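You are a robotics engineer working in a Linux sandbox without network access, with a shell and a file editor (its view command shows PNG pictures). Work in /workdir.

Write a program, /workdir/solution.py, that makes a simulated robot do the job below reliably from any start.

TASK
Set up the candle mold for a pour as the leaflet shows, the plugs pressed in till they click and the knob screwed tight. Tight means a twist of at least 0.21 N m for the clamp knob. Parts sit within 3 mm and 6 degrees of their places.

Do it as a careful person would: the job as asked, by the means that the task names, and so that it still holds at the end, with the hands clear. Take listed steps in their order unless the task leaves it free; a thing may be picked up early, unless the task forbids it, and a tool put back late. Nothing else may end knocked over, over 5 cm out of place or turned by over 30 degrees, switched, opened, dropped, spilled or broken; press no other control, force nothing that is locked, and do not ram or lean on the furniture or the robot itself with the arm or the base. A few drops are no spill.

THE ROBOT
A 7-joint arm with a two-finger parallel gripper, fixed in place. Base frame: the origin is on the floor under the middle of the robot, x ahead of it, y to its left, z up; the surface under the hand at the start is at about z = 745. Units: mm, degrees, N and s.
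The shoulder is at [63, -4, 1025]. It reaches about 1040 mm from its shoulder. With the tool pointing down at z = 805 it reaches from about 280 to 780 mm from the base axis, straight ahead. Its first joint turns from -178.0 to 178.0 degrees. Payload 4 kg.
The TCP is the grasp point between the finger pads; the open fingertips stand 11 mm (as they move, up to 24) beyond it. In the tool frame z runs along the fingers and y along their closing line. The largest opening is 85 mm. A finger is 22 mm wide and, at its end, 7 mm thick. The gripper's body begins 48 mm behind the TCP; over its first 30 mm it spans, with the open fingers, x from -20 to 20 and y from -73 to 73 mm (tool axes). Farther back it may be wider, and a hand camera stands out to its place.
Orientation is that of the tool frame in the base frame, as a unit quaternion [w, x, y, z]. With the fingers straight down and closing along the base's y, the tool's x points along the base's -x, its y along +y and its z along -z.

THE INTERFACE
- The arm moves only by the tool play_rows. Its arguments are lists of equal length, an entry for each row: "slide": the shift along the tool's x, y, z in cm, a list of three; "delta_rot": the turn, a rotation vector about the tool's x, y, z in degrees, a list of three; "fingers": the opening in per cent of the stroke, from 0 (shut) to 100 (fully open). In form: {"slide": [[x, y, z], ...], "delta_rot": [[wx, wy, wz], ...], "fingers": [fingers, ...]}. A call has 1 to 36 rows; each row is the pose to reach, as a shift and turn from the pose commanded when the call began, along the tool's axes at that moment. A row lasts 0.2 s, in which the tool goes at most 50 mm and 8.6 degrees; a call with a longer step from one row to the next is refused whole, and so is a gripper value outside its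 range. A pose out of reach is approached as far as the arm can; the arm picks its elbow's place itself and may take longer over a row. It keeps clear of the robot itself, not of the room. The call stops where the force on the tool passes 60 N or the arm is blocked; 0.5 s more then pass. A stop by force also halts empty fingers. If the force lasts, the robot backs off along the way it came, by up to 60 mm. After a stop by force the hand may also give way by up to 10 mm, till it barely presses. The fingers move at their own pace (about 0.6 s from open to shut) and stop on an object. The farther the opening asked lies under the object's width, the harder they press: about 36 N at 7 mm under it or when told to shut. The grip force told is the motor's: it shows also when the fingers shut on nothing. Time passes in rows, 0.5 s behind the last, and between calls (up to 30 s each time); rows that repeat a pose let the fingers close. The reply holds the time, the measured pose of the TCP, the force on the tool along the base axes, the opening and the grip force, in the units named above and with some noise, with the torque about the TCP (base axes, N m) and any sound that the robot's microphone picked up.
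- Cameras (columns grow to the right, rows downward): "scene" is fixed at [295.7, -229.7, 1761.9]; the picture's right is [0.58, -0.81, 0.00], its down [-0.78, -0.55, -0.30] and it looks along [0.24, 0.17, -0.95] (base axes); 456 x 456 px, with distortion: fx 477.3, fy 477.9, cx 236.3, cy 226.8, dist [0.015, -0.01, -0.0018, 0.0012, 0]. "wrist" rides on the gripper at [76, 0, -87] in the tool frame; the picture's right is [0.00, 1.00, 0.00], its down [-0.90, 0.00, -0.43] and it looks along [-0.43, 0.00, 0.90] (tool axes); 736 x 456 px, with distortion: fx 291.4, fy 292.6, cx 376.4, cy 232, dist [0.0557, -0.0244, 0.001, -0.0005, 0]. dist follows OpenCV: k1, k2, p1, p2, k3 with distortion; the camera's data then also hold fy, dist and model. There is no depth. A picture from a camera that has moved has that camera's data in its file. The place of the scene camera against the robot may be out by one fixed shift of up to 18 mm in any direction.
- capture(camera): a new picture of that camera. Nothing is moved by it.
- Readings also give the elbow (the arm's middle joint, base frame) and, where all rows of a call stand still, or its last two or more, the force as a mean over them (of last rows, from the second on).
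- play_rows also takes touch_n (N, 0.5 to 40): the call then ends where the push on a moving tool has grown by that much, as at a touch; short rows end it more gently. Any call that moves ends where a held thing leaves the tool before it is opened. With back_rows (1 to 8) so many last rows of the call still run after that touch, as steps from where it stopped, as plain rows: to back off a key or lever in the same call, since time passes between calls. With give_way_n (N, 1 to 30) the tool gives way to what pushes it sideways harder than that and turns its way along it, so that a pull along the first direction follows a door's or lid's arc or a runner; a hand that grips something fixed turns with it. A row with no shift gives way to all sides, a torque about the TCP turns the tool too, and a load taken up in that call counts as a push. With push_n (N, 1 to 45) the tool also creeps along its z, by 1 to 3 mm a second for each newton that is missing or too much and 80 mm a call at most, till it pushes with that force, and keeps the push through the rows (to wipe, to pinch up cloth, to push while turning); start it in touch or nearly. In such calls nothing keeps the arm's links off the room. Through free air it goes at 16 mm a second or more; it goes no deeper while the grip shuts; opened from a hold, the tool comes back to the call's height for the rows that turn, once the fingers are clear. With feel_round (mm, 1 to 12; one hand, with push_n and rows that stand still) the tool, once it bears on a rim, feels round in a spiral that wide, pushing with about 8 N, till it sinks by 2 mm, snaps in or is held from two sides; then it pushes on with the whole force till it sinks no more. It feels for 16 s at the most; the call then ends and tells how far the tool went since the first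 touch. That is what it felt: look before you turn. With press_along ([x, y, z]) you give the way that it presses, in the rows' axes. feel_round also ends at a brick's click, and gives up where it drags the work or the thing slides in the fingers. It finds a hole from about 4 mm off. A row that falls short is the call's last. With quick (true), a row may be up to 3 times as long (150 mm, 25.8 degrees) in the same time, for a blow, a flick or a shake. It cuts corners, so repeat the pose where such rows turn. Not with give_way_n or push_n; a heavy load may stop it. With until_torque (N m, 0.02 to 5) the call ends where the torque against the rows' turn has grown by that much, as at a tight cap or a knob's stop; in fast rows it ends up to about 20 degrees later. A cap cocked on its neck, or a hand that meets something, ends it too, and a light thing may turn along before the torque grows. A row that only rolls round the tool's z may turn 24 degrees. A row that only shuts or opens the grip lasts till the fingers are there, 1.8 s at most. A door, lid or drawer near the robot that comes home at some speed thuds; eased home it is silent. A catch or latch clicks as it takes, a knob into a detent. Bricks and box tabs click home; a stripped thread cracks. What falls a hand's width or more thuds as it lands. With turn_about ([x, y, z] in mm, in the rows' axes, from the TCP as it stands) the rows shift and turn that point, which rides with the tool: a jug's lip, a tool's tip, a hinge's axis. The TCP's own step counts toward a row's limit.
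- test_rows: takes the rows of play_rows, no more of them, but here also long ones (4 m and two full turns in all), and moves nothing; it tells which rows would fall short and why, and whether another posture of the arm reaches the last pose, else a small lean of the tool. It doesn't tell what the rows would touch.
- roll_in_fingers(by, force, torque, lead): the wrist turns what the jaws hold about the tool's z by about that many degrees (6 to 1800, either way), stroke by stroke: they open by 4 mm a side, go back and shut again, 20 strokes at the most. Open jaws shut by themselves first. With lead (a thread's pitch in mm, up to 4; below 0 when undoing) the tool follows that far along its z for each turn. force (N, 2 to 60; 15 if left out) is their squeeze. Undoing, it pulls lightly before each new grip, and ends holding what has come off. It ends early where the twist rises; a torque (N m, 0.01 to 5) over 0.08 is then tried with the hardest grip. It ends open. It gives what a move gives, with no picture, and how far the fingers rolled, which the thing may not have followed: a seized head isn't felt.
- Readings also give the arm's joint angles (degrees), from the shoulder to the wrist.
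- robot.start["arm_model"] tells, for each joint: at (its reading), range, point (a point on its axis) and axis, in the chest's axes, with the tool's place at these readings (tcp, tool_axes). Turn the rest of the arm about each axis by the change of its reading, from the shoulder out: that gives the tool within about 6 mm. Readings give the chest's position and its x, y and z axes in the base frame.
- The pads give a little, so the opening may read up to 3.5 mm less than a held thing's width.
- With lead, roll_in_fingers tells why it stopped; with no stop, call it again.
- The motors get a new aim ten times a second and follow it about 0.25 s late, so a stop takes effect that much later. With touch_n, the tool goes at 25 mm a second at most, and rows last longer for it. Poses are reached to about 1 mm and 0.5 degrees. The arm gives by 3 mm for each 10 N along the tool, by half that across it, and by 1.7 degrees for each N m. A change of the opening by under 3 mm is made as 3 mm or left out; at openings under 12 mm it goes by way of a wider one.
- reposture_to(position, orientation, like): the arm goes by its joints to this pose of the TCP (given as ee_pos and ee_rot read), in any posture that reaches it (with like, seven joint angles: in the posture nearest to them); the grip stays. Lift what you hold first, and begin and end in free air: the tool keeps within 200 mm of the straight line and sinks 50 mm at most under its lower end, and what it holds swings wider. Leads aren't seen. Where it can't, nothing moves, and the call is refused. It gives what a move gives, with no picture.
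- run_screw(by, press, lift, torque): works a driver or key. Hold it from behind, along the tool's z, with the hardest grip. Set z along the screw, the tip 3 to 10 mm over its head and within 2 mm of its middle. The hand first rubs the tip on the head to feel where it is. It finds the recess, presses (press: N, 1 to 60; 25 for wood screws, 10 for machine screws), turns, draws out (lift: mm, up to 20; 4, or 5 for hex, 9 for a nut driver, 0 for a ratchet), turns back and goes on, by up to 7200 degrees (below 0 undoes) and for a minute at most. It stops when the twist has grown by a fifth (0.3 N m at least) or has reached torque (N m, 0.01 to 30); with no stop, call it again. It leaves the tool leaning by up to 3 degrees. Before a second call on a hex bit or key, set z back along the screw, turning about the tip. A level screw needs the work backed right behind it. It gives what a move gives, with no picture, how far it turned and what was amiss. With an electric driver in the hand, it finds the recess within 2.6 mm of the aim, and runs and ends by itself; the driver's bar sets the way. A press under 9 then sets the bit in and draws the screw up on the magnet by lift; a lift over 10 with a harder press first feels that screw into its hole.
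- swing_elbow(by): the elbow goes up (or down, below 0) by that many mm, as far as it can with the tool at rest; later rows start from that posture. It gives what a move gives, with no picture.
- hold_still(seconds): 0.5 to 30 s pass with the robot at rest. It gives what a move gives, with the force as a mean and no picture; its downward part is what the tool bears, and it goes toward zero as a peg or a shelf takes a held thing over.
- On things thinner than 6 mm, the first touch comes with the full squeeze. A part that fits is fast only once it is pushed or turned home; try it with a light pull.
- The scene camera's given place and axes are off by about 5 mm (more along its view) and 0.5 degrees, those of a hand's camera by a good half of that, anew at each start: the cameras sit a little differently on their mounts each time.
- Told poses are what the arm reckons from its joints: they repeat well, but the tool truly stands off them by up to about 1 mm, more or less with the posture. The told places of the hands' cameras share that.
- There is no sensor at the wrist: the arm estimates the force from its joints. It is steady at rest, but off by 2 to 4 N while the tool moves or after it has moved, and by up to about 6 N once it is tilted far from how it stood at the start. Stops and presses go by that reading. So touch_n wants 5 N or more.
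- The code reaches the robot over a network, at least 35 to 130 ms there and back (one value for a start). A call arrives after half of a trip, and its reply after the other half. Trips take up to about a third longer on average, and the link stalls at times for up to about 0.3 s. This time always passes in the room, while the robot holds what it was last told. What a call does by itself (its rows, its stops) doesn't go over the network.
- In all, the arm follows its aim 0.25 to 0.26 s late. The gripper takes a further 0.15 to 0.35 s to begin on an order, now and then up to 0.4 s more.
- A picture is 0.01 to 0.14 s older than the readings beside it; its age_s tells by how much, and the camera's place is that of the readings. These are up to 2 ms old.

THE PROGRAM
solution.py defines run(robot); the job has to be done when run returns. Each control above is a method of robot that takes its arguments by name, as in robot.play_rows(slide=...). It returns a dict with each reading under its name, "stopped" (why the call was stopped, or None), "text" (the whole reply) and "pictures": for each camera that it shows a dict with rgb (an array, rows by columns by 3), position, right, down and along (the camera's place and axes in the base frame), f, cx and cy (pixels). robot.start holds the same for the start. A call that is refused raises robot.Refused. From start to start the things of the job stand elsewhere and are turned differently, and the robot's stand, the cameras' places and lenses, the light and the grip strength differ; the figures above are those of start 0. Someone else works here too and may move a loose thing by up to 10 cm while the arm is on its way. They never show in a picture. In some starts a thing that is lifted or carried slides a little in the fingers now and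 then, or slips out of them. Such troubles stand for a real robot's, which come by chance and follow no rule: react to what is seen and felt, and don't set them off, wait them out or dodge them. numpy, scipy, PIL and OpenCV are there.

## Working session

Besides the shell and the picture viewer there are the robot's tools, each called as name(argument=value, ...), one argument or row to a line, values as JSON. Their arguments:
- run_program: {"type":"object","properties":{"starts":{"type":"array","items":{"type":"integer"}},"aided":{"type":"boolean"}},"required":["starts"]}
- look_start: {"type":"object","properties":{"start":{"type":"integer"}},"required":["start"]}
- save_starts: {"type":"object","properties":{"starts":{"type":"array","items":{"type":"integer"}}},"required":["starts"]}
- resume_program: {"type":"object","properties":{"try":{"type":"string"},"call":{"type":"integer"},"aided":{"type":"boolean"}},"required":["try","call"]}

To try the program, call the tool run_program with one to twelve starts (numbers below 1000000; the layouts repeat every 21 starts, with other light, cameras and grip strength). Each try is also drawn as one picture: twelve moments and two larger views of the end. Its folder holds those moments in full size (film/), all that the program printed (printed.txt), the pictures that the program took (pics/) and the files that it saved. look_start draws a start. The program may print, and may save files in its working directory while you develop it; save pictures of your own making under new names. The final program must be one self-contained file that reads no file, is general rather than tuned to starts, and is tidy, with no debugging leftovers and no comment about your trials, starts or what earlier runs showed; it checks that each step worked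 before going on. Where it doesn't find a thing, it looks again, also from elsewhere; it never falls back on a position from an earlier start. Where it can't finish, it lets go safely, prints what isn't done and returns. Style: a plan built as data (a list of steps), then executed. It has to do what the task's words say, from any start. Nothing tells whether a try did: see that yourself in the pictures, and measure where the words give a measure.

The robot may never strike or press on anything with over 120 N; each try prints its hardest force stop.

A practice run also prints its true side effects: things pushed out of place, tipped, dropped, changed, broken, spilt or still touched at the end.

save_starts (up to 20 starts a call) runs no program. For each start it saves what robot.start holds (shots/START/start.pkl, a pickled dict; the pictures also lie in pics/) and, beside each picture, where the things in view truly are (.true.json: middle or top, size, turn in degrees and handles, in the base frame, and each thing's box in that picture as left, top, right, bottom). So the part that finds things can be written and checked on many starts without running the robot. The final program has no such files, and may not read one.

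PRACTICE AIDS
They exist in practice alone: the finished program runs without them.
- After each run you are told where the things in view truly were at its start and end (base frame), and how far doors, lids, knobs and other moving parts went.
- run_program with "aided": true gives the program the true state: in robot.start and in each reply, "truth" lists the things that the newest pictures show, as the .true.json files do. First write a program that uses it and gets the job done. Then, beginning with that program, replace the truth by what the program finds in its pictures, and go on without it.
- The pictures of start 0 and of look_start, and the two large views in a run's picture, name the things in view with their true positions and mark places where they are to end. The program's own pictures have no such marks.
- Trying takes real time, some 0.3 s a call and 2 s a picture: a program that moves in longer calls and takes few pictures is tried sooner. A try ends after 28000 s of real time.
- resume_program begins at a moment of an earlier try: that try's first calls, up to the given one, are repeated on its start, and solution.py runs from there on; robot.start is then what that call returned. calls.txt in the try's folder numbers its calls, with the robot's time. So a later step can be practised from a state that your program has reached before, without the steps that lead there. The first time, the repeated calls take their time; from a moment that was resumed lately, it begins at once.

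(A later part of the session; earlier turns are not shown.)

```bash
cd /workdir; cat src/40_fit.py src/50_find.py
```

```text
# ---------------------------------------------------------------- fitting models to edges

STEP = 0.5      # pixels between the samples across an edge


def hulls(kind, pose, view):
    """For each convex piece, its outline: corner points (in the part's frame) and their pixels."""
    result = []
    for solid in kind.solids:
        pixels = view.project(pose.to_world(solid))
        order = cv2.convexHull(pixels.astype(np.float32), returnPoints=False).ravel()
        result.append((solid[order], pixels[order]))
    return result


def outward(pixels):
    """Normals of the sides of a convex polygon in the picture."""
    sides = np.roll(pixels, -1, 0) - pixels
    normals = unit(np.c_[sides[:, 1], -sides[:, 0]])
    return normals * np.sign(np.sum(normals * (pixels - pixels.mean(0))))


def silhouette(kind, pose, view):
    """Points on the outline of a part as a view shows it, and the outline's normals there."""
    pieces = [(corners, pixels, outward(pixels)) for corners, pixels in hulls(kind, pose, view)]
    points, normals = [], []
    for corners, pixels, sides in pieces:
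        run = np.r_[0, np.cumsum(np.linalg.norm(np.roll(pixels, -1, 0) - pixels, axis=1))]
        along = np.linspace(0, run[-1], int(np.clip(run[-1] / 2.5, 12, 160)), endpoint=False)
        i = np.clip(np.searchsorted(run, along, side="right") - 1, 0, len(corners) - 1)
        share = ((along - run[i]) / np.maximum(run[i + 1] - run[i], 1e-9))[:, None]
        spots = corners[i] + share * (np.roll(corners, -1, 0)[i] - corners[i])
        beside = view.project(pose.to_world(spots)) + 1.2 * sides[i]
        keep = np.ones(len(spots), bool)
        for _, other, other_sides in pieces:
            if other is not pixels:
                keep &= (beside @ other_sides.T - np.sum(other * other_sides, 1)).max(1) > 0.6
        points.append(spots[keep])
        normals.append(sides[i][keep])
    return np.vstack(points), np.vstack(normals)


def circle_normals(points, pose, view):
    pixels = view.project(pose.to_world(points))
    sides = np.roll(pixels, -1, 0) - np.roll(pixels, 1, 0)
    normals = unit(np.c_[sides[:, 1], -sides[:, 0]])
    return normals * np.sign(np.sum(normals * (pixels - pixels.mean(0))))


def model_edges(kind, pose, view):
    """The edges that a view should show of a part, as (points, normals, look) groups."""
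    points, normals = silhouette(kind, pose, view)
    if kind.sunk and pose.tilt < 15:
        points, normals = points[points[:, 2] > kind.sunk], normals[points[:, 2] > kind.sunk]
    groups = []
    for mark in kind.marks:
        middle = pose.to_world(vec(0, 0, mark.z))
        size = mark.radius * view.scale(middle)
        if mark.facing * pose.axis @ unit(view.pose.p - middle) > 0.2 and size > 2.5:
            rim = circle(mark.radius, mark.z, int(np.clip(2.5 * size, 12, 100)))
            groups.append((rim, circle_normals(rim, pose, view), mark.outward))
            if mark.radius >= kind.radius:
                apart = abs(points[:, 2] - mark.z) > 1
                points, normals = points[apart], normals[apart]
    return [(points, normals, kind.colour)] + groups


def find_edges(view, pixels, normals, look, reach):
    """Searches across each model point for its edge; gives offsets in pixels and weights (0 to 1).

    look is a colour (the outline of something of that colour), "metal" (any contrast), "ridge"
    (a bright line), or +1 / -1 (brighter / darker along the normal).
    """
    pad = 8
    offsets = np.arange(-round(reach / STEP) - pad, round(reach / STEP) + pad + 1) * STEP
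    across = pixels[:, None] + normals[:, None] * offsets[None, :, None]
    along = np.c_[-normals[:, 1], normals[:, 0]][:, None]
    rgb = sum(view.sample("rgb", across + k * along) for k in (-1, 0, 1)) / 3
    level = rgb.mean((1, 2))[:, None] + 25
    slope = ndimage.gaussian_filter1d(rgb, 0.7 / STEP, axis=1, order=1) / STEP
    contrast = np.sqrt((slope ** 2).mean(2)) / level
    if look == "ridge":
        light = rgb.mean(2)
        response = (ndimage.gaussian_filter1d(light, 1.5 / STEP, axis=1)
                    - ndimage.gaussian_filter1d(light, 3.0 / STEP, axis=1)) / level
    elif look == "metal" or (look == "brass" and reach <= 2):
        response = contrast
    elif look == "black":
        inside = view.sample(look, across - 2 * normals[:, None])
        response = contrast * inside * (slope.sum(2) > 0)
    elif look in (1, -1):
        response = look * slope.mean(2) / level
    else:
        drop = -ndimage.gaussian_filter1d(view.sample(look, across), 1.2 / STEP, axis=1, order=1) / STEP
        response = 0.3 * drop if reach > 2 else contrast * ramp(drop, 0.02, 0.12)
    inner = response[:, pad:-pad]
    peaks = (inner >= response[:, pad - 1:-pad - 1]) & (inner > response[:, pad + 1:-pad + 1])
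    nearness = 1 - 0.5 * (offsets[pad:-pad] / reach) ** 2
    best = np.argmax(np.sqrt(np.maximum(inner, 0)) * peaks * nearness, 1)
    rows = np.arange(len(best))
    before, here, after = (response[rows, best + pad + k] for k in (-1, 0, 1))
    shift = np.clip(0.5 * (after - before) / np.maximum(2 * here - before - after, 1e-9), -0.5, 0.5)
    return offsets[best + pad] + STEP * shift, ramp(here, 0.008, 0.03) * peaks[rows, best]


def match_edges(kind, pose, view, reach):
    """The model points in free view, their normals, and the offsets and weights of the edges found."""
    found = []
    for points, normals, look in model_edges(kind, pose, view):
        points = pose.to_world(points)
        pixels = view.project(points)
        free = view.sample("free", pixels) > 0.99 if len(points) else np.zeros(0, bool)
        if free.any():
            found.append((points[free], normals[free],
                          *find_edges(view, pixels[free], normals[free], look, reach)))
    return [np.concatenate(column) for column in zip(*found)]


def brass_within(view, points, normals):
    """How clearly there is brass inside these points of a pin's outline and none outside."""
    pixels, width = view.project(points), 2 * PIN.radius * view.scale(points.mean(0))
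    inside = np.max([view.sample("brass", pixels - depth * width * normals) for depth in (0.25, 0.5, 0.75)], 0)
    outside = np.maximum(view.sample("brass", pixels + 3 * normals), view.sample("brass", pixels - (width + 3) * normals))
    return 0.75 * ramp(inside - outside, 0.2, 0.6)


def agreement(kind, pose, views):
    """The share of a part's expected edges that the views show in their places."""
    shares = []
    for view in views:
        if found := match_edges(kind, pose, view, 2.0):
            points, normals, offsets, weights = found
            share = weights * np.exp(-0.5 * (offsets / 0.8) ** 2)
            shares.append(np.maximum(share, brass_within(view, points, normals)) if kind is PIN else share)
    return float(np.concatenate(shares).mean()) if shares else 0.0


def fit(kind, pose, views, freedom=np.eye(6), reaches=(8, 5, 3, 3, 2, 1.5, 1.5)):
    """Moves a part's pose till its edges lie on those of the views.

    The rows of freedom are the allowed motions: a shift (mm) and a turn about the part's middle
    (scaled to mm at its rim).
    """
    lever = max(kind.radius, kind.height / 2)
    for reach in reaches:
        middle = kind.middle(pose)
        normal, right = np.eye(len(freedom)) * 2.0, np.zeros(len(freedom))
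        for view in views:
            found = match_edges(kind, pose, view, reach)
            if not found:
                continue
            points, normals, offsets, weights = found
            pixels = view.project(points)
            per_mm = np.stack([np.sum((view.project(points + 0.1 * e) - pixels) * normals, 1) / 0.1
                               for e in np.eye(3)], 1)
            slopes = np.c_[per_mm, np.cross(points - middle, per_mm) / lever] @ freedom.T
            weights = weights / (1 + (offsets / (0.35 * reach)) ** 2)
            normal += slopes.T @ (slopes * weights[:, None])
            right += slopes.T @ (offsets * weights)
        move = np.linalg.solve(normal, right) @ freedom
        rotation = from_turn_vector(np.degrees(move[3:] / lever))
        pose = Pose(middle + move[:3] + rotation @ (pose.p - middle), rotation @ pose.R)
    return pose


def motions(shifts=(), turns=()):
    """The freedom for fit: shifts along and turns about the given directions."""
    return np.array([np.r_[d, 0, 0, 0] for d in shifts] + [np.r_[0, 0, 0, d] for d in turns], float)


SIDEWAYS = motions(np.eye(3)[:2])
FLAT = motions(np.eye(3)[:2], [UP])


# ---------------------------------------------------------------- finding things

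class Chart:
    """A grid over a piece of the table, onto which views are laid as if seen from above."""

    def __init__(self, low, high, room=None, cell=2.0):
        self.cell = cell
        self.grid = np.stack(np.meshgrid(np.arange(low[0], high[0], cell),
                                         np.arange(low[1], high[1], cell), indexing="ij"), -1)
        self.level = room.level(np.insert(self.grid, 2, 0.0, -1)) if room else None

    def layer(self, view, name, z):
        """A map of the view as it would lie at height z, and where that is in sight."""
        pixels = view.project(np.dstack([self.grid, np.full(self.grid.shape[:2], z)]))
        return view.sample(name, pixels), view.sample("free", pixels)

    def stencil(self, points, half):
        """A kernel that takes the mean over these horizontal offsets."""
        n = int(half / self.cell) + 2
        kernel = np.zeros((2 * n + 1, 2 * n + 1), np.float32)
        np.add.at(kernel, tuple(np.round(points[:, :2] / self.cell).astype(int).T + n), 1 / len(points))
        return cv2.GaussianBlur(kernel, (0, 0), 0.5)

    def peaks(self, score, count, apart):
        """The places of the highest local maxima, best first, and their indices in the grid."""
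        top = ndimage.maximum_filter(score, size=2 * int(apart / self.cell) + 1)
        cells = np.argwhere((score == top) & (score > 0.02))
        cells = cells[np.argsort(-score[tuple(cells.T)])[:count]]
        return [(self.grid[tuple(cell)], tuple(cell)) for cell in cells]

    def contains(self, point):
        return bool(np.all(point[:2] >= self.grid[0, 0]) and np.all(point[:2] <= self.grid[-1, -1]))


def spread(image, kernel):
    return cv2.filter2D(image.astype(np.float32), -1, kernel, borderType=cv2.BORDER_CONSTANT)


def bright_circles(chart, views, radius, z):
    """For each place, how well the views show a bright circle round it at height z."""
    kernel = chart.stencil(circle(radius, 0, 360), radius)
    total, seen = 0.0, 0.3
    for view in views:
        light, free = chart.layer(view, "light", z)
        around = cv2.GaussianBlur(light, (0, 0), 4.0 / chart.cell)
        total = total + spread(np.clip((light - around) / (around + 25) / 0.15, -1, 1) * free, kernel)
        seen = seen + spread(free, kernel)
    return total / seen


RIMS = [circle(SOCKET_RADIUS[size], SOCKET_HEIGHT, 72, spot[:2]) for size, spot in SOCKETS]


def socket_rims(base, view):
    """Points on the rims of the sockets, and the rims' normals there in a view."""
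    return base.to_world(np.vstack(RIMS)), np.vstack([circle_normals(rim, base, view) for rim in RIMS])


def find_base(chart, views):
    """The mold base, from the pattern of its four sockets; None if no view shows it."""
    best, base = 0.15, None
    for view in views:
        rims = {size: cv2.dilate(np.maximum(bright_circles(chart, [view], radius, PLATE_Z + SOCKET_HEIGHT), 0),
                                 np.ones((3, 3), np.uint8)) for size, radius in SOCKET_RADIUS.items()}
        for yaw in np.arange(-90, 90, 3.0):
            steps = [np.round((turn(UP, yaw) @ spot)[:2] / chart.cell).astype(int) for _, spot in SOCKETS]
            score = np.prod([np.roll(rims[size], -step, (0, 1)) for (size, _), step in zip(SOCKETS, steps)], 0)
            if score.max() ** 0.25 > best:
                spot = chart.grid[np.unravel_index(score.argmax(), score.shape)]
                best, base = score.max() ** 0.25, Pose(np.r_[spot, PLATE_Z], turn(UP, yaw))
    return base


def calibrate(base, views):
    """Fits the camera's mount and the base's place to the socket rims in all views together.

    Gives the mount, the base, and the median miss in pixels.
    """
    def unpack(x):
        return (CAMERA * Pose(x[:3], from_turn_vector(x[3:6])),
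                Pose(base.p + x[6:9], turn(UP, x[9]) @ base.R))

    def misses(x):
        mount, place = unpack(x)
        points = place.to_world(np.vstack(RIMS))
        return np.concatenate([np.sum((view.project(points[used], view.tool * mount) - pixels) * normals, 1)
                               for view, used, pixels, normals in seen])

    x = np.zeros(10)
    stiffness = vec(0.5, 0.5, 0.5, 4, 4, 4, 0, 0, 10, 0)
    for reach in (12, 9, 6, 3, 2):
        mount, place = unpack(x)
        seen = []
        for view in views:
            view.remount(mount)
            points, normals = socket_rims(place, view)
            pixels = view.project(points)
            offsets, weights = find_edges(view, pixels, normals, "ridge", reach)
            used = (weights > 0.9) & (view.sample("free", pixels) > 0.99)
            seen.append((view, used, (pixels + normals * offsets[:, None])[used], normals[used]))
        scale = reach / 4
        x = least_squares(lambda x: np.r_[scale * np.arcsinh(misses(x) / scale), stiffness * x], x).x
    mount, place = unpack(x)
    for view in views:
        view.remount(mount)
    return mount, place, float(np.median(abs(misses(x))))


def shows_base(view, base, parts):
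    """Whether the socket rims that none of the parts hides lie where the base is thought to stand."""
    hidden = np.zeros(view.rgb.shape[:2], np.uint8)
    for part in parts:
        for _, outline in hulls(part.kind, part.pose, view):
            cv2.fillConvexPoly(hidden, np.round(outline).astype(np.int32), 1)
    points, normals = socket_rims(base, view)
    pixels = view.project(points)
    used = view.sees(points)
    used[used] = cv2.dilate(hidden, np.ones((3, 3), np.uint8))[tuple(pixels[used].astype(int).T[::-1])] == 0
    if used.sum() < 30:
        return True
    offsets, weights = find_edges(view, pixels[used], normals[used], "ridge", 4)
    log(' base', used.sum(), round(np.mean(weights * (abs(offsets) < 1.5)), 2)) #DEV
    return np.mean(weights * (abs(offsets) < 1.5)) > 0.33


def posed(kind, middle, axis, spin=0.0):
    R = swing(UP, axis) @ turn(UP, spin)
    return Pose(middle - R[:, 2] * kind.height / 2, R)


def flipped(kind, pose):
    return pose * Pose(UP * kind.height, np.diag([1.0, -1.0, -1.0]))


def differ(kind, a, b, shift, degrees):
    """Whether two poses of a part lie farther apart than a shift or a tilt."""
    tilt = angle_between(a.axis, b.axis)
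    return norm(kind.middle(a) - kind.middle(b)) > shift or min(tilt, 180 - tilt if kind.two_ended else tilt) > degrees


def lowest(kind, pose):
    return float(pose.to_world(np.vstack(kind.solids))[:, 2].min())


def blobs(view, colour):
    """The patches of a colour in a view, as (middle pixel, area in pixels)."""
    mask = ((view.map(colour) > 127) & (view.map("free") > 0)).astype(np.uint8)
    contours, _ = cv2.findContours(cv2.morphologyEx(mask, cv2.MORPH_CLOSE, np.ones((3, 3), np.uint8)),
                                   cv2.RETR_EXTERNAL, cv2.CHAIN_APPROX_NONE)
    moments = [cv2.moments(contour) for contour in contours]
    return [(vec(m["m10"], m["m01"]) / m["m00"], m["m00"]) for m in moments if m["m00"] > 60]


def colour_spots(kind, chart, views, z):
    """Places at height z of patches that have this kind's colour and about its size, the most often seen first."""
    area = 2800.0 if kind is CROSS else np.pi * kind.radius ** 2
    spots = []
    for view in views:
        for pixel, size in blobs(view, kind.colour):
            spot = view.at_height(pixel, z)
            if chart.contains(spot) and 0.3 < size / view.scale(spot) ** 2 / area < 2.2:
                spots.append(spot)
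    groups = []
    while spots:
        points = np.array(spots)
        near = np.linalg.norm(points[:, None] - points[None], axis=2) < 16
        group = near[near.sum(1).argmax()]
        groups.append(np.median(points[group], 0))
        spots = list(points[~group])
    return groups


def attitudes(kind):
    """Ways in which a part may lie, as (axis, spin): the usual one first, then all others."""
    spins = (0, 22, 45, 67) if kind is CROSS else (0,)
    tilts = (20, 160) if kind is CROSS else (35, 90, 145)
    others = [turn(compass(a), tilt) @ UP for tilt in tilts for a in range(0, 360, 60)] + [-UP]
    return [(UP, spin) for spin in spins], [(axis, spin) for axis in others for spin in spins[::2]]


def standing_tubes(kind, chart, views):
    for z in (MAT_Z, TABLE_Z, PLATE_Z + 6):
        score = bright_circles(chart, views, kind.radius - 1.2, z + kind.height)
        for spot, _ in chart.peaks(score, 4, 20):
            yield Pose(np.r_[spot, z])


def lying_rods(kind, chart, views, lift=0.0):
    """Lists of poses in which a tube or pin might lie: the tube found by its long edges, the pin by its colour."""
    z, half = chart.level + kind.radius + lift, kind.height / 2
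    layers = []
    for view in views:
        image, free = chart.layer(view, "brass" if kind is PIN else "light", z)
        steep = 1 / (1 + (np.linalg.norm(chart.grid - view.pose.p[:2], axis=2) / (view.pose.p[2] - z) / 0.6) ** 4)
        layers.append((image if kind is PIN else np.array(np.gradient(np.log(image + 25))),
                       (cv2.erode(free, np.ones((3, 3), np.uint8)) * steep).astype(np.float32)))
    seen = sum(weight for _, weight in layers) + 0.1
    scores, directions = [], range(0, 180, 6)
    for direction in directions:
        along, across = compass(direction), compass(direction + 90)

        def strip(aside, low=-half, high=half):
            return chart.stencil(np.linspace(low, high, 90)[:, None] * along + aside * across, 1.8 * half)

        if kind is PIN:
            brass = sum(image * weight for image, weight in layers) / seen
            scores.append(spread(brass, strip(0) - (strip(-7) + strip(7)) / 2))
            continue
        edges = sum(ramp(abs(gx * across[0] + gy * across[1]) - 2 * abs(gx * along[0] + gy * along[1]), 0.01, 0.05)
                    * weight for (gx, gy), weight in layers) / seen
        beyond = (strip(0, half + 6, half + 25) + strip(0, -half - 25, -half - 6)) / 2
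        lines = cv2.dilate(np.maximum(spread(edges, strip(0) - 0.8 * beyond), 0), np.ones((3, 3), np.uint8))
        step = np.round(1.06 * kind.radius * across[:2] / chart.cell).astype(int)
        scores.append(np.sqrt(np.roll(lines, step, (0, 1)) * np.roll(lines, -step, (0, 1))))
    for spot, cell in chart.peaks(cv2.GaussianBlur(np.max(scores, 0), (0, 0), 0.8), 10, 14):
        axis, middle = compass(directions[np.argmax([score[cell] for score in scores])]), np.r_[spot, z[cell]]
        near, aside = nearest_views(middle, views, 3), 0.65 * kind.radius * np.cross(UP, axis)
        poses = [fit(kind, posed(kind, middle + shift * axis + side * aside, axis), near, FLAT, (6, 4, 3))
                 for shift in (0, -12, 12) for side in ((0,) if kind is PIN else (0, -1, 1))]
        yield sorted(poses, key=lambda pose: -agreement(kind, pose, near))[:2]


def standing_pins(chart, views):
    total, seen = 0.0, 3.0
    for view in views:
        for z in np.arange(MAT_Z + 20, MAT_Z + PIN.height, 6):
            brass, free = chart.layer(view, "brass", z)
            total, seen = total + brass * free, seen + free
    score = cv2.GaussianBlur(total / seen, (0, 0), 0.7)
    for spot, cell in chart.peaks(score, 8, 14):
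        yield Pose(np.r_[spot, PLATE_Z + PIN_SEAT if chart.level[cell] > MAT_Z else MAT_Z])


@dataclass(eq=False)
class Part:
    kind: Kind
    pose: Pose
    score: float = 1.0

    @property
    def middle(self):
        return self.kind.middle(self.pose)

    def overlaps(self, other):
        """Whether the two cannot both be there."""
        if self.kind is other.kind is PIN:
            ends = self.pose.to_local(other.pose.to_world([vec(0, 0, 0), UP * PIN.height]))
            return np.hypot(ends[:, 0], ends[:, 1]).mean() < 10 and abs(ends[:, 2].mean() - PIN.height / 2) < PIN.height
        if other.kind is PIN and self.kind.family == "tube":
            return False
        room = sum(min(part.kind.radius, 25.0, part.kind.height / 2 + 8) for part in (self, other))
        return norm(self.middle - other.middle) < max(0.7 * room, 10.0)


def nearest_views(point, views, count=4):
    usable = [view for view in views if view.sees(point)]
    return sorted(usable, key=lambda view: norm(view.pose.p - point))[:count]


def refined(kind, guesses, views):
    """The part that fits the views best, starting from each of the guessed poses."""
    parts = [Part(kind, guesses[0], 0.0)]
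    views = nearest_views(parts[0].middle, views)
    if len(views) < 2:
        return parts[0]
    for guess in guesses:
        pose = fit(kind, guess, views, np.eye(6)[:3], (8,))
        pose = fit(kind, pose, views, np.eye(6), (8, 5, 4, 3, 2, 1.5))
        if kind.two_ended and pose.axis[2] < 0:
            pose = posed(kind, kind.middle(pose), -pose.axis)
        if lowest(kind, pose) > TABLE_Z - 4:
            rarity = 0.08 if pose.tilt > 60 and not kind.two_ended else 0.0
            parts.append(Part(kind, pose, agreement(kind, pose, views) - rarity))
    best = max(parts, key=lambda part: part.score)
    if best.score > 0 and best.pose.tilt < 12 and kind is not PIN:
        pose = fit(kind, posed(kind, best.middle, UP, best.pose.yaw), views, motions(np.eye(3), [UP]), (3, 2, 1.5))
        upright = Part(kind, pose, agreement(kind, pose, views))
        if upright.score > best.score - 0.05:
            return upright
    return best
```

```bash
cd /workdir; cat src/55_survey.py src/57_room.py
```

```text
def guesses_of(kind, chart, views, room):
    """Rough poses of things that may be of this kind: lists of them, one for each place.

    They come in three lots: as such a part usually rests, as it may after a fall, and on the mold.
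    """
    mold = Chart(room.base.p - 130, room.base.p + 130, room)
    if kind.two_ended:
        standing = list(standing_pins(chart, views) if kind is PIN else standing_tubes(kind, chart, views))
        yield [[pose] for pose in standing]
        tipped = [turn(compass(a), 14) @ UP for a in range(0, 360, 60)]
        yield ([[posed(kind, pose.p + (UP - axis / 2) * kind.height, axis) for axis in tipped] for pose in standing]
               + list(lying_rods(kind, chart, views)))
        yield [guesses for lift in (9, 18) for guesses in lying_rods(kind, mold, views, lift)]
    else:
        spots, (usual, others) = colour_spots(kind, chart, views, MAT_Z + 7), attitudes(kind)
        for ways in (usual, others):
            yield [[posed(kind, spot, *way) for way in ways] for spot in spots]
        spots = [spot for lift in (14, 40, 70, 95) for spot in colour_spots(kind, mold, views, PLATE_Z + lift)]
        yield [[posed(kind, spot, *way) for way in usual + others] for spot in spots]


def find_parts(chart, views, room, doubtful):
    """The parts that the views show on a chart, other than those known to be in the room.

    The doubtful parts compete with what is newly found.
    """
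    def missing(kind, parts):
        return room.quota(kind) - sum(part.kind is kind for part in known + parts)

    known = room.loose + room.seated
    sources = {kind: guesses_of(kind, chart, views, room) for kind in KINDS}
    candidates, found = list(doubtful), []
    for _ in range(3):
        sure = [part for part in found if room.credit(part) > part.kind.sure]
        for kind in KINDS:
            if missing(kind, sure) > 0:
                candidates += [refined(kind, guesses, views) for guesses in next(sources[kind])
                               if not any(Part(kind, guesses[0]).overlaps(part) for part in known + sure)]
        found = []
        for part in sorted(filter(room.admits, candidates), key=room.credit, reverse=True):
            if missing(part.kind, found) > 0 and not any(part.overlaps(other) for other in known + found):
                found.append(part)
    find_parts.candidates = candidates #DEV
    return found


def hold_in(view, load):
    """The pose in the tool frame that a view shows of a held part, and how well it shows it.

    The pose thought of is kept unless the part has clearly slid down or swung in the fingers.
    """
    kind = load.kind
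    squash = min(view.opening / (2 * kind.grip_radius), 1.0) if kind.soft else 1.0
    hand = view.tool * Pose(np.zeros(3), np.diag([1, squash, 1]))
    x, y, z = view.tool.R.T
    thought, down = hand * load.pose, unit(y * y[2] - UP)
    pose = fit(kind, thought, [view], motions([x]), (3, 2, 1.5))
    score = agreement(kind, pose, [view])
    first = score #DEV
    if score < 0.7:
        slid = []
        for sink, pitch in itertools.product(range(0, 31 if kind.two_ended else 13, 4), (0, -14, 14)):
            guess = Pose(hand.p + down * sink, turn(y, pitch) @ hand.R) * load.pose
            guess = fit(kind, guess, [view], motions([down], [y]), (10, 6, 4))
            slid.append(fit(kind, guess, [view], motions([x, z], [y]), (3, 2, 1.5, 1.5)))
        best = max(slid, key=lambda guess: agreement(kind, guess, [view]))
        log(' slid?', view.tool.to_local(kind.middle(best)) - load.middle, round(agreement(kind, best, [view]), 2)) #DEV
        if agreement(kind, best, [view]) > score + 0.12 and differ(kind, best, thought, 2.5, 3.5):
            pose, score = best, agreement(kind, best, [view])
    seen = Pose(hand.to_local(pose.p), Rotation.from_matrix(np.linalg.solve(hand.R, pose.R)).as_matrix())
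    log(' in hand', kind.middle(seen) - load.middle, round(angle_between(seen.axis, load.pose.axis), 1), round(first, 2), round(score, 2)) #DEV
    return seen, score


def with_spokes_on_axes(ring, views):
    """A ring's pose, turned about its axis so that its spokes lie along its x and y."""
    inner, hub = (mark.radius for mark in ring.kind.marks[:2])
    likeness = np.zeros(360)
    for view in views:
        def colours(radius):
            pixels = view.project(ring.pose.to_world(circle(radius, ring.kind.height, 360)))
            return view.sample("rgb", pixels), view.sample("free", pixels)

        face = np.median(colours(inner + 3)[0], 0)
        for radius in np.linspace(hub + 1.5, inner - 1.5, 4):
            rgb, free = colours(radius)
            likeness += free * np.exp(-3 * np.linalg.norm(rgb - face, axis=1) / norm(face))
    return spun(ring.pose, np.argmax(ndimage.gaussian_filter1d(likeness.reshape(4, 90).sum(0), 2, mode="wrap")))


# ---------------------------------------------------------------- the table and what stands on it

FARTHEST = 1060.0                         # nothing farther from the robot is taken for a part
WALL_GAP = 35.0
LEAFLET_SIZE = (420.0, 300.0)
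LEAFLET_RULES = (-201, -67, 67, 201)      # the upright lines between its panels, from its middle


def landmarks(views):
    """Points in space, from the features that pairs of views have in common."""
    sift, matcher, features, points = cv2.SIFT_create(contrastThreshold=0.015), cv2.BFMatcher(), [], []
    for view in views:
        keys, looks = sift.detectAndCompute((view.map("light") // 255).astype(np.uint8), view.map("free"))
        if len(keys) > 1:
            features.append((view.pose.p, view.ray(np.array([key.pt for key in keys])), looks))
    for (a, rays_a, looks_a), (b, rays_b, looks_b) in itertools.combinations(features, 2):
        for match, second in matcher.knnMatch(looks_a, looks_b, k=2):
            u, v = rays_a[match.queryIdx], rays_b[match.trainIdx]
            if match.distance < 0.75 * second.distance and u @ v < 0.985:
                s, t = np.linalg.lstsq(np.c_[u, -v], b - a, rcond=None)[0]
                if min(s, t) > 100 and norm(a + s * u - b - t * v) < 2.0:
                    points.append(a + s * u)
    return np.array(points).reshape(-1, 3)


def dark_lines(views, grid, contrast):
    """For each column of a grid of points, how much darker the views show it than its neighbours."""
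    dark, seen = 0.0, 20.0
    for view in views:
        pixels = view.project(grid)
        light, free = view.sample("light", pixels), view.sample("free", pixels)
        dark = dark + np.sum(np.clip(1 - light / (cv2.blur(light, (15, 1)) + 1), -contrast, contrast) * free, 0)
        seen = seen + free.sum(0)
    return dark / seen


def find_leaflet(views):
    """The frame of the standing leaflet (at its foot, x up its slope, y along it), or None."""
    points = landmarks(views)
    points = points[points[:, 2] > PLATE_Z + 8]
    on_sheet, random = points[:0], np.random.default_rng(0)
    for _ in range(600 if len(points) > 25 else 0):
        a, b, c = random.choice(points, 3, replace=False)
        normal = unit(np.cross(b - a, c - a))
        near = points[abs((points - a) @ normal) < 2.5]
        if abs(normal[2]) < 0.8 and norm(normal) > 0.5 and len(near) > len(on_sheet):
            on_sheet = near
    if len(on_sheet) < 25:
        return None
    centre = on_sheet.mean(0)
    normal = np.linalg.svd(on_sheet - centre, full_matrices=False)[2][2]
    normal *= np.sign(normal[2])
    slope = unit(UP - normal[2] * normal)
    sheet = Pose(centre - slope * (centre[2] - TABLE_Z) / slope[2], np.c_[slope, np.cross(normal, slope), normal])
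    grid = sheet.to_world(cuboid(np.arange(20, 170, 2.0), np.arange(-400, 401), (0,))).reshape(-1, 801, 3)
    rules = ndimage.maximum_filter1d(dark_lines(views, grid, 0.06), 5)
    middle = np.argmax(sum(np.roll(rules, -rule) for rule in LEAFLET_RULES)[300:501]) - 100
    return sheet.shifted(sheet.R[:, 1] * middle)


def find_mat(chart, views):
    """The frame of the mat and half its sides, or None."""
    layers = [chart.layer(view, "green", MAT_Z) for view in views]
    green = sum(image * free for image, free in layers) / (sum(free for _, free in layers) + 0.1) > 0.5
    patches, count = ndimage.label(ndimage.binary_opening(ndimage.binary_closing(green, iterations=2), iterations=4))
    if not count:
        return None
    largest = patches == 1 + np.argmax(np.bincount(patches.ravel())[1:])
    centre, sides, angle = cv2.minAreaRect(chart.grid[largest].astype(np.float32))
    return Pose(vec(*centre, MAT_Z), turn(UP, angle)), np.array(sides) / 2 + 1


def find_walls(views, base):
    """The y of the walls on the right and on the left, from the dark lines where the table meets them."""
    aside = np.arange(-800, 801, 2.0)
    grid = cuboid(np.arange(TABLE_FRONT + 50, base.p[0] + 200, 4.0), base.p[1] + aside, (TABLE_Z,)).reshape(-1, len(aside), 3)
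    dark = dark_lines(views, grid, 0.2)
    return [base.p[1] + aside[np.argmax(dark * (side * aside > 430))] for side in (-1, 1)]


def skin(solids):
    """Points all over convex solids that stand upright, some millimetres apart."""
    points = []
    for solid in solids:
        low, high = solid[:, 2].min(), solid[:, 2].max()
        outline = np.unique(solid[::2 if len(solid) > 90 else 1, :2].round(), axis=0)
        core = (outline + outline.mean(0)) / 2
        points += [np.c_[outline, np.full(len(outline), z)] for z in np.linspace(low, high, int((high - low) / 12) + 2)]
        points += [np.c_[core, np.full(len(core), z)] for z in (low, high)]
    points = np.vstack(points)
    return points[np.unique((points / 4).round(), axis=0, return_index=True)[1]]


SKINS = {kind: skin(kind.solids) for kind in KINDS}
CORNERS = np.array(list(itertools.product((0, 1), repeat=3)))
POST = skin([lathe((4, 0), (4, POST_HEIGHT))])
PIN_HOLDER = skin([lathe((9, 0), (9, HOLDER_HEIGHT))])


def hand_boxes(opening):
    return np.array(finger_boxes(opening) + HAND_BOXES, float)


class Room:
    """What is known to stand on the table, and how much room that leaves to the hand."""

    def __init__(self, base, mat, leaflet, walls):
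        self.base, self.leaflet, self.walls = base, leaflet, walls
        self.floors = [(spun(base, 45), vec(PLATE_HALF, PLATE_HALF))]
        self.floors += [mat] if mat else []
        self.fixtures = [base.to_world(POST)]
        if leaflet:
            width, height = LEAFLET_SIZE
            self.fixtures.append(leaflet.to_world(cuboid(np.linspace(0, height, 26),
                                                         np.linspace(-width / 2, width / 2, 36), (0,))))
        self.loose = []
        self.seated = []
        self.refuted = []
        self.mistaken = None      # a kind of which one of the known parts may be something else

    def quota(self, kind):
        return kind.count + (kind is self.mistaken)

    def is_complete(self):
        found = [part.kind for part in self.loose + self.seated if part.score > part.kind.likely + 0.08]
        return all(found.count(kind) >= kind.count for kind in KINDS)

    def refutals(self, part):
        """How often a closer look has shown that such a part is not in this place."""
        return sum(other.kind is part.kind and norm(other.middle - part.middle) < 10 for other in self.refuted)

    def credit(self, part):
        return part.score - 0.16 * self.refutals(part)

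    def admits(self, part):
        """Whether a part could really be where it was found."""
        if self.leaflet:
            _, along, off = self.leaflet.to_local(part.middle)
            if abs(along) < LEAFLET_SIZE[0] / 2 and off < min(part.kind.radius, 10):
                return False
        score = part.score if part.kind is self.mistaken else self.credit(part)
        return score > part.kind.likely and norm(part.middle[:2]) < FARTHEST

    def unrest(self, part):
        """What speaks against a part's pose because it is sunk into its floor or floats above it."""
        surface = part.pose.to_world(SKINS[part.kind])
        above = surface[:, 2].min() - min(self.level(surface).min(), PLATE_Z)
        return float(np.interp(above, (-3.5, -1.5, 2.5, 5), (0.2, 0, 0, 0.1)))

    def add(self, parts):
        self.loose += parts
        self.fixtures += [PIN_HOLDER + np.r_[part.pose.p[:2], MAT_Z] for part in parts
                          if part.kind is PIN and part.pose.tilt < 10 and self.level(part.pose.p) <= MAT_Z]

    def is_seated(self, part):
        """Whether what was found is only a part that is already in its place."""
        return any(other.kind.family == part.kind.family and part.overlaps(other) for other in self.seated)

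    def refute(self, part):
        self.loose.remove(part)
        self.refuted.append(part)

    def in_sight(self, part, views):
        """In how many of the views the top of a part is hidden neither by the hand nor by other parts."""
        top = part.middle + UP * (part.middle[2] - lowest(part.kind, part.pose))
        cloud = self.cloud(top, [part]) - top
        cloud, count = cloud[cloud[:, 2] > 12], 0
        for view in views:
            sight = unit(view.pose.p - top)
            if view.sees(np.array([top, part.middle])).all():
                count += np.linalg.norm(np.cross(cloud, sight), axis=1).min(initial=99) > 6
        return count

    def level(self, points):
        """The height of the surface under each point."""
        level = np.full(np.shape(points)[:-1], TABLE_Z)
        for frame, half in self.floors:
            over = np.all(abs(frame.to_local(points)[..., :2]) < half, -1)
            level = np.where(over, np.maximum(level, frame.p[2]), level)
        for size, spot in SOCKETS:
            over = np.linalg.norm((self.base.to_local(points) - spot)[..., :2], axis=-1) < SOCKET_RADIUS[size] + 3
            level = np.where(over, np.maximum(level, self.base.p[2] + SOCKET_HEIGHT), level)
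        return level

    def cloud(self, near=None, without=()):
        """Points on all things but some parts; with near, on those within the hand's length of that place."""
        parts = [part.pose.to_world(SKINS[part.kind]) for part in self.loose + self.seated if part not in without]
        points = np.vstack(self.fixtures + parts)
        return points if near is None else points[np.linalg.norm(points[:, :2] - near[:2], axis=1) < 260]

    def headroom(self, tool, opening):
        """The least height of the hand above the table, mat or plate."""
        corners = tool.to_world(hand_boxes(opening)[:, CORNERS, (0, 1, 2)])
        return float(np.min(corners[..., 2] - self.level(corners)))

    def is_off_walls(self, tool):
        """Whether hand and wrist stay so far from the walls that the forearm does too."""
        aside = tool.to_world(hand_boxes(50.0)[:, CORNERS, (0, 1, 2)])[..., 1]
        return self.walls[0] + WALL_GAP < aside.min() and aside.max() < self.walls[1] - WALL_GAP

    def clearance(self, tool, opening, cloud):
        """The least gap between the hand and the points, up to 30 mm."""
        boxes, points = hand_boxes(opening), tool.to_local(cloud)
        points = points[np.all((points > boxes.min((0, 1)) - 30) & (points < boxes.max((0, 1)) + 30), 1)]
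        outside = np.maximum(np.maximum(boxes[:, :1] - points, points - boxes[:, 1:]), 0)
        return float(np.linalg.norm(outside, axis=2).min(initial=30.0))

    def gap_round(self, kind, pose, cloud):
        """The least gap between a part and the points or the table, up to 30 mm."""
        points = pose.to_local(cloud)
        aside = np.hypot(points[:, 0], points[:, 1]) - kind.radius
        along = abs(points[:, 2] - kind.height / 2) - kind.height / 2
        surface = pose.to_world(SKINS[kind])
        gap = min(float(np.min(surface[:, 2] - self.level(surface))), 30.0)
        return float(np.hypot(np.maximum(aside, 0), np.maximum(along, 0)).min(initial=gap))
```

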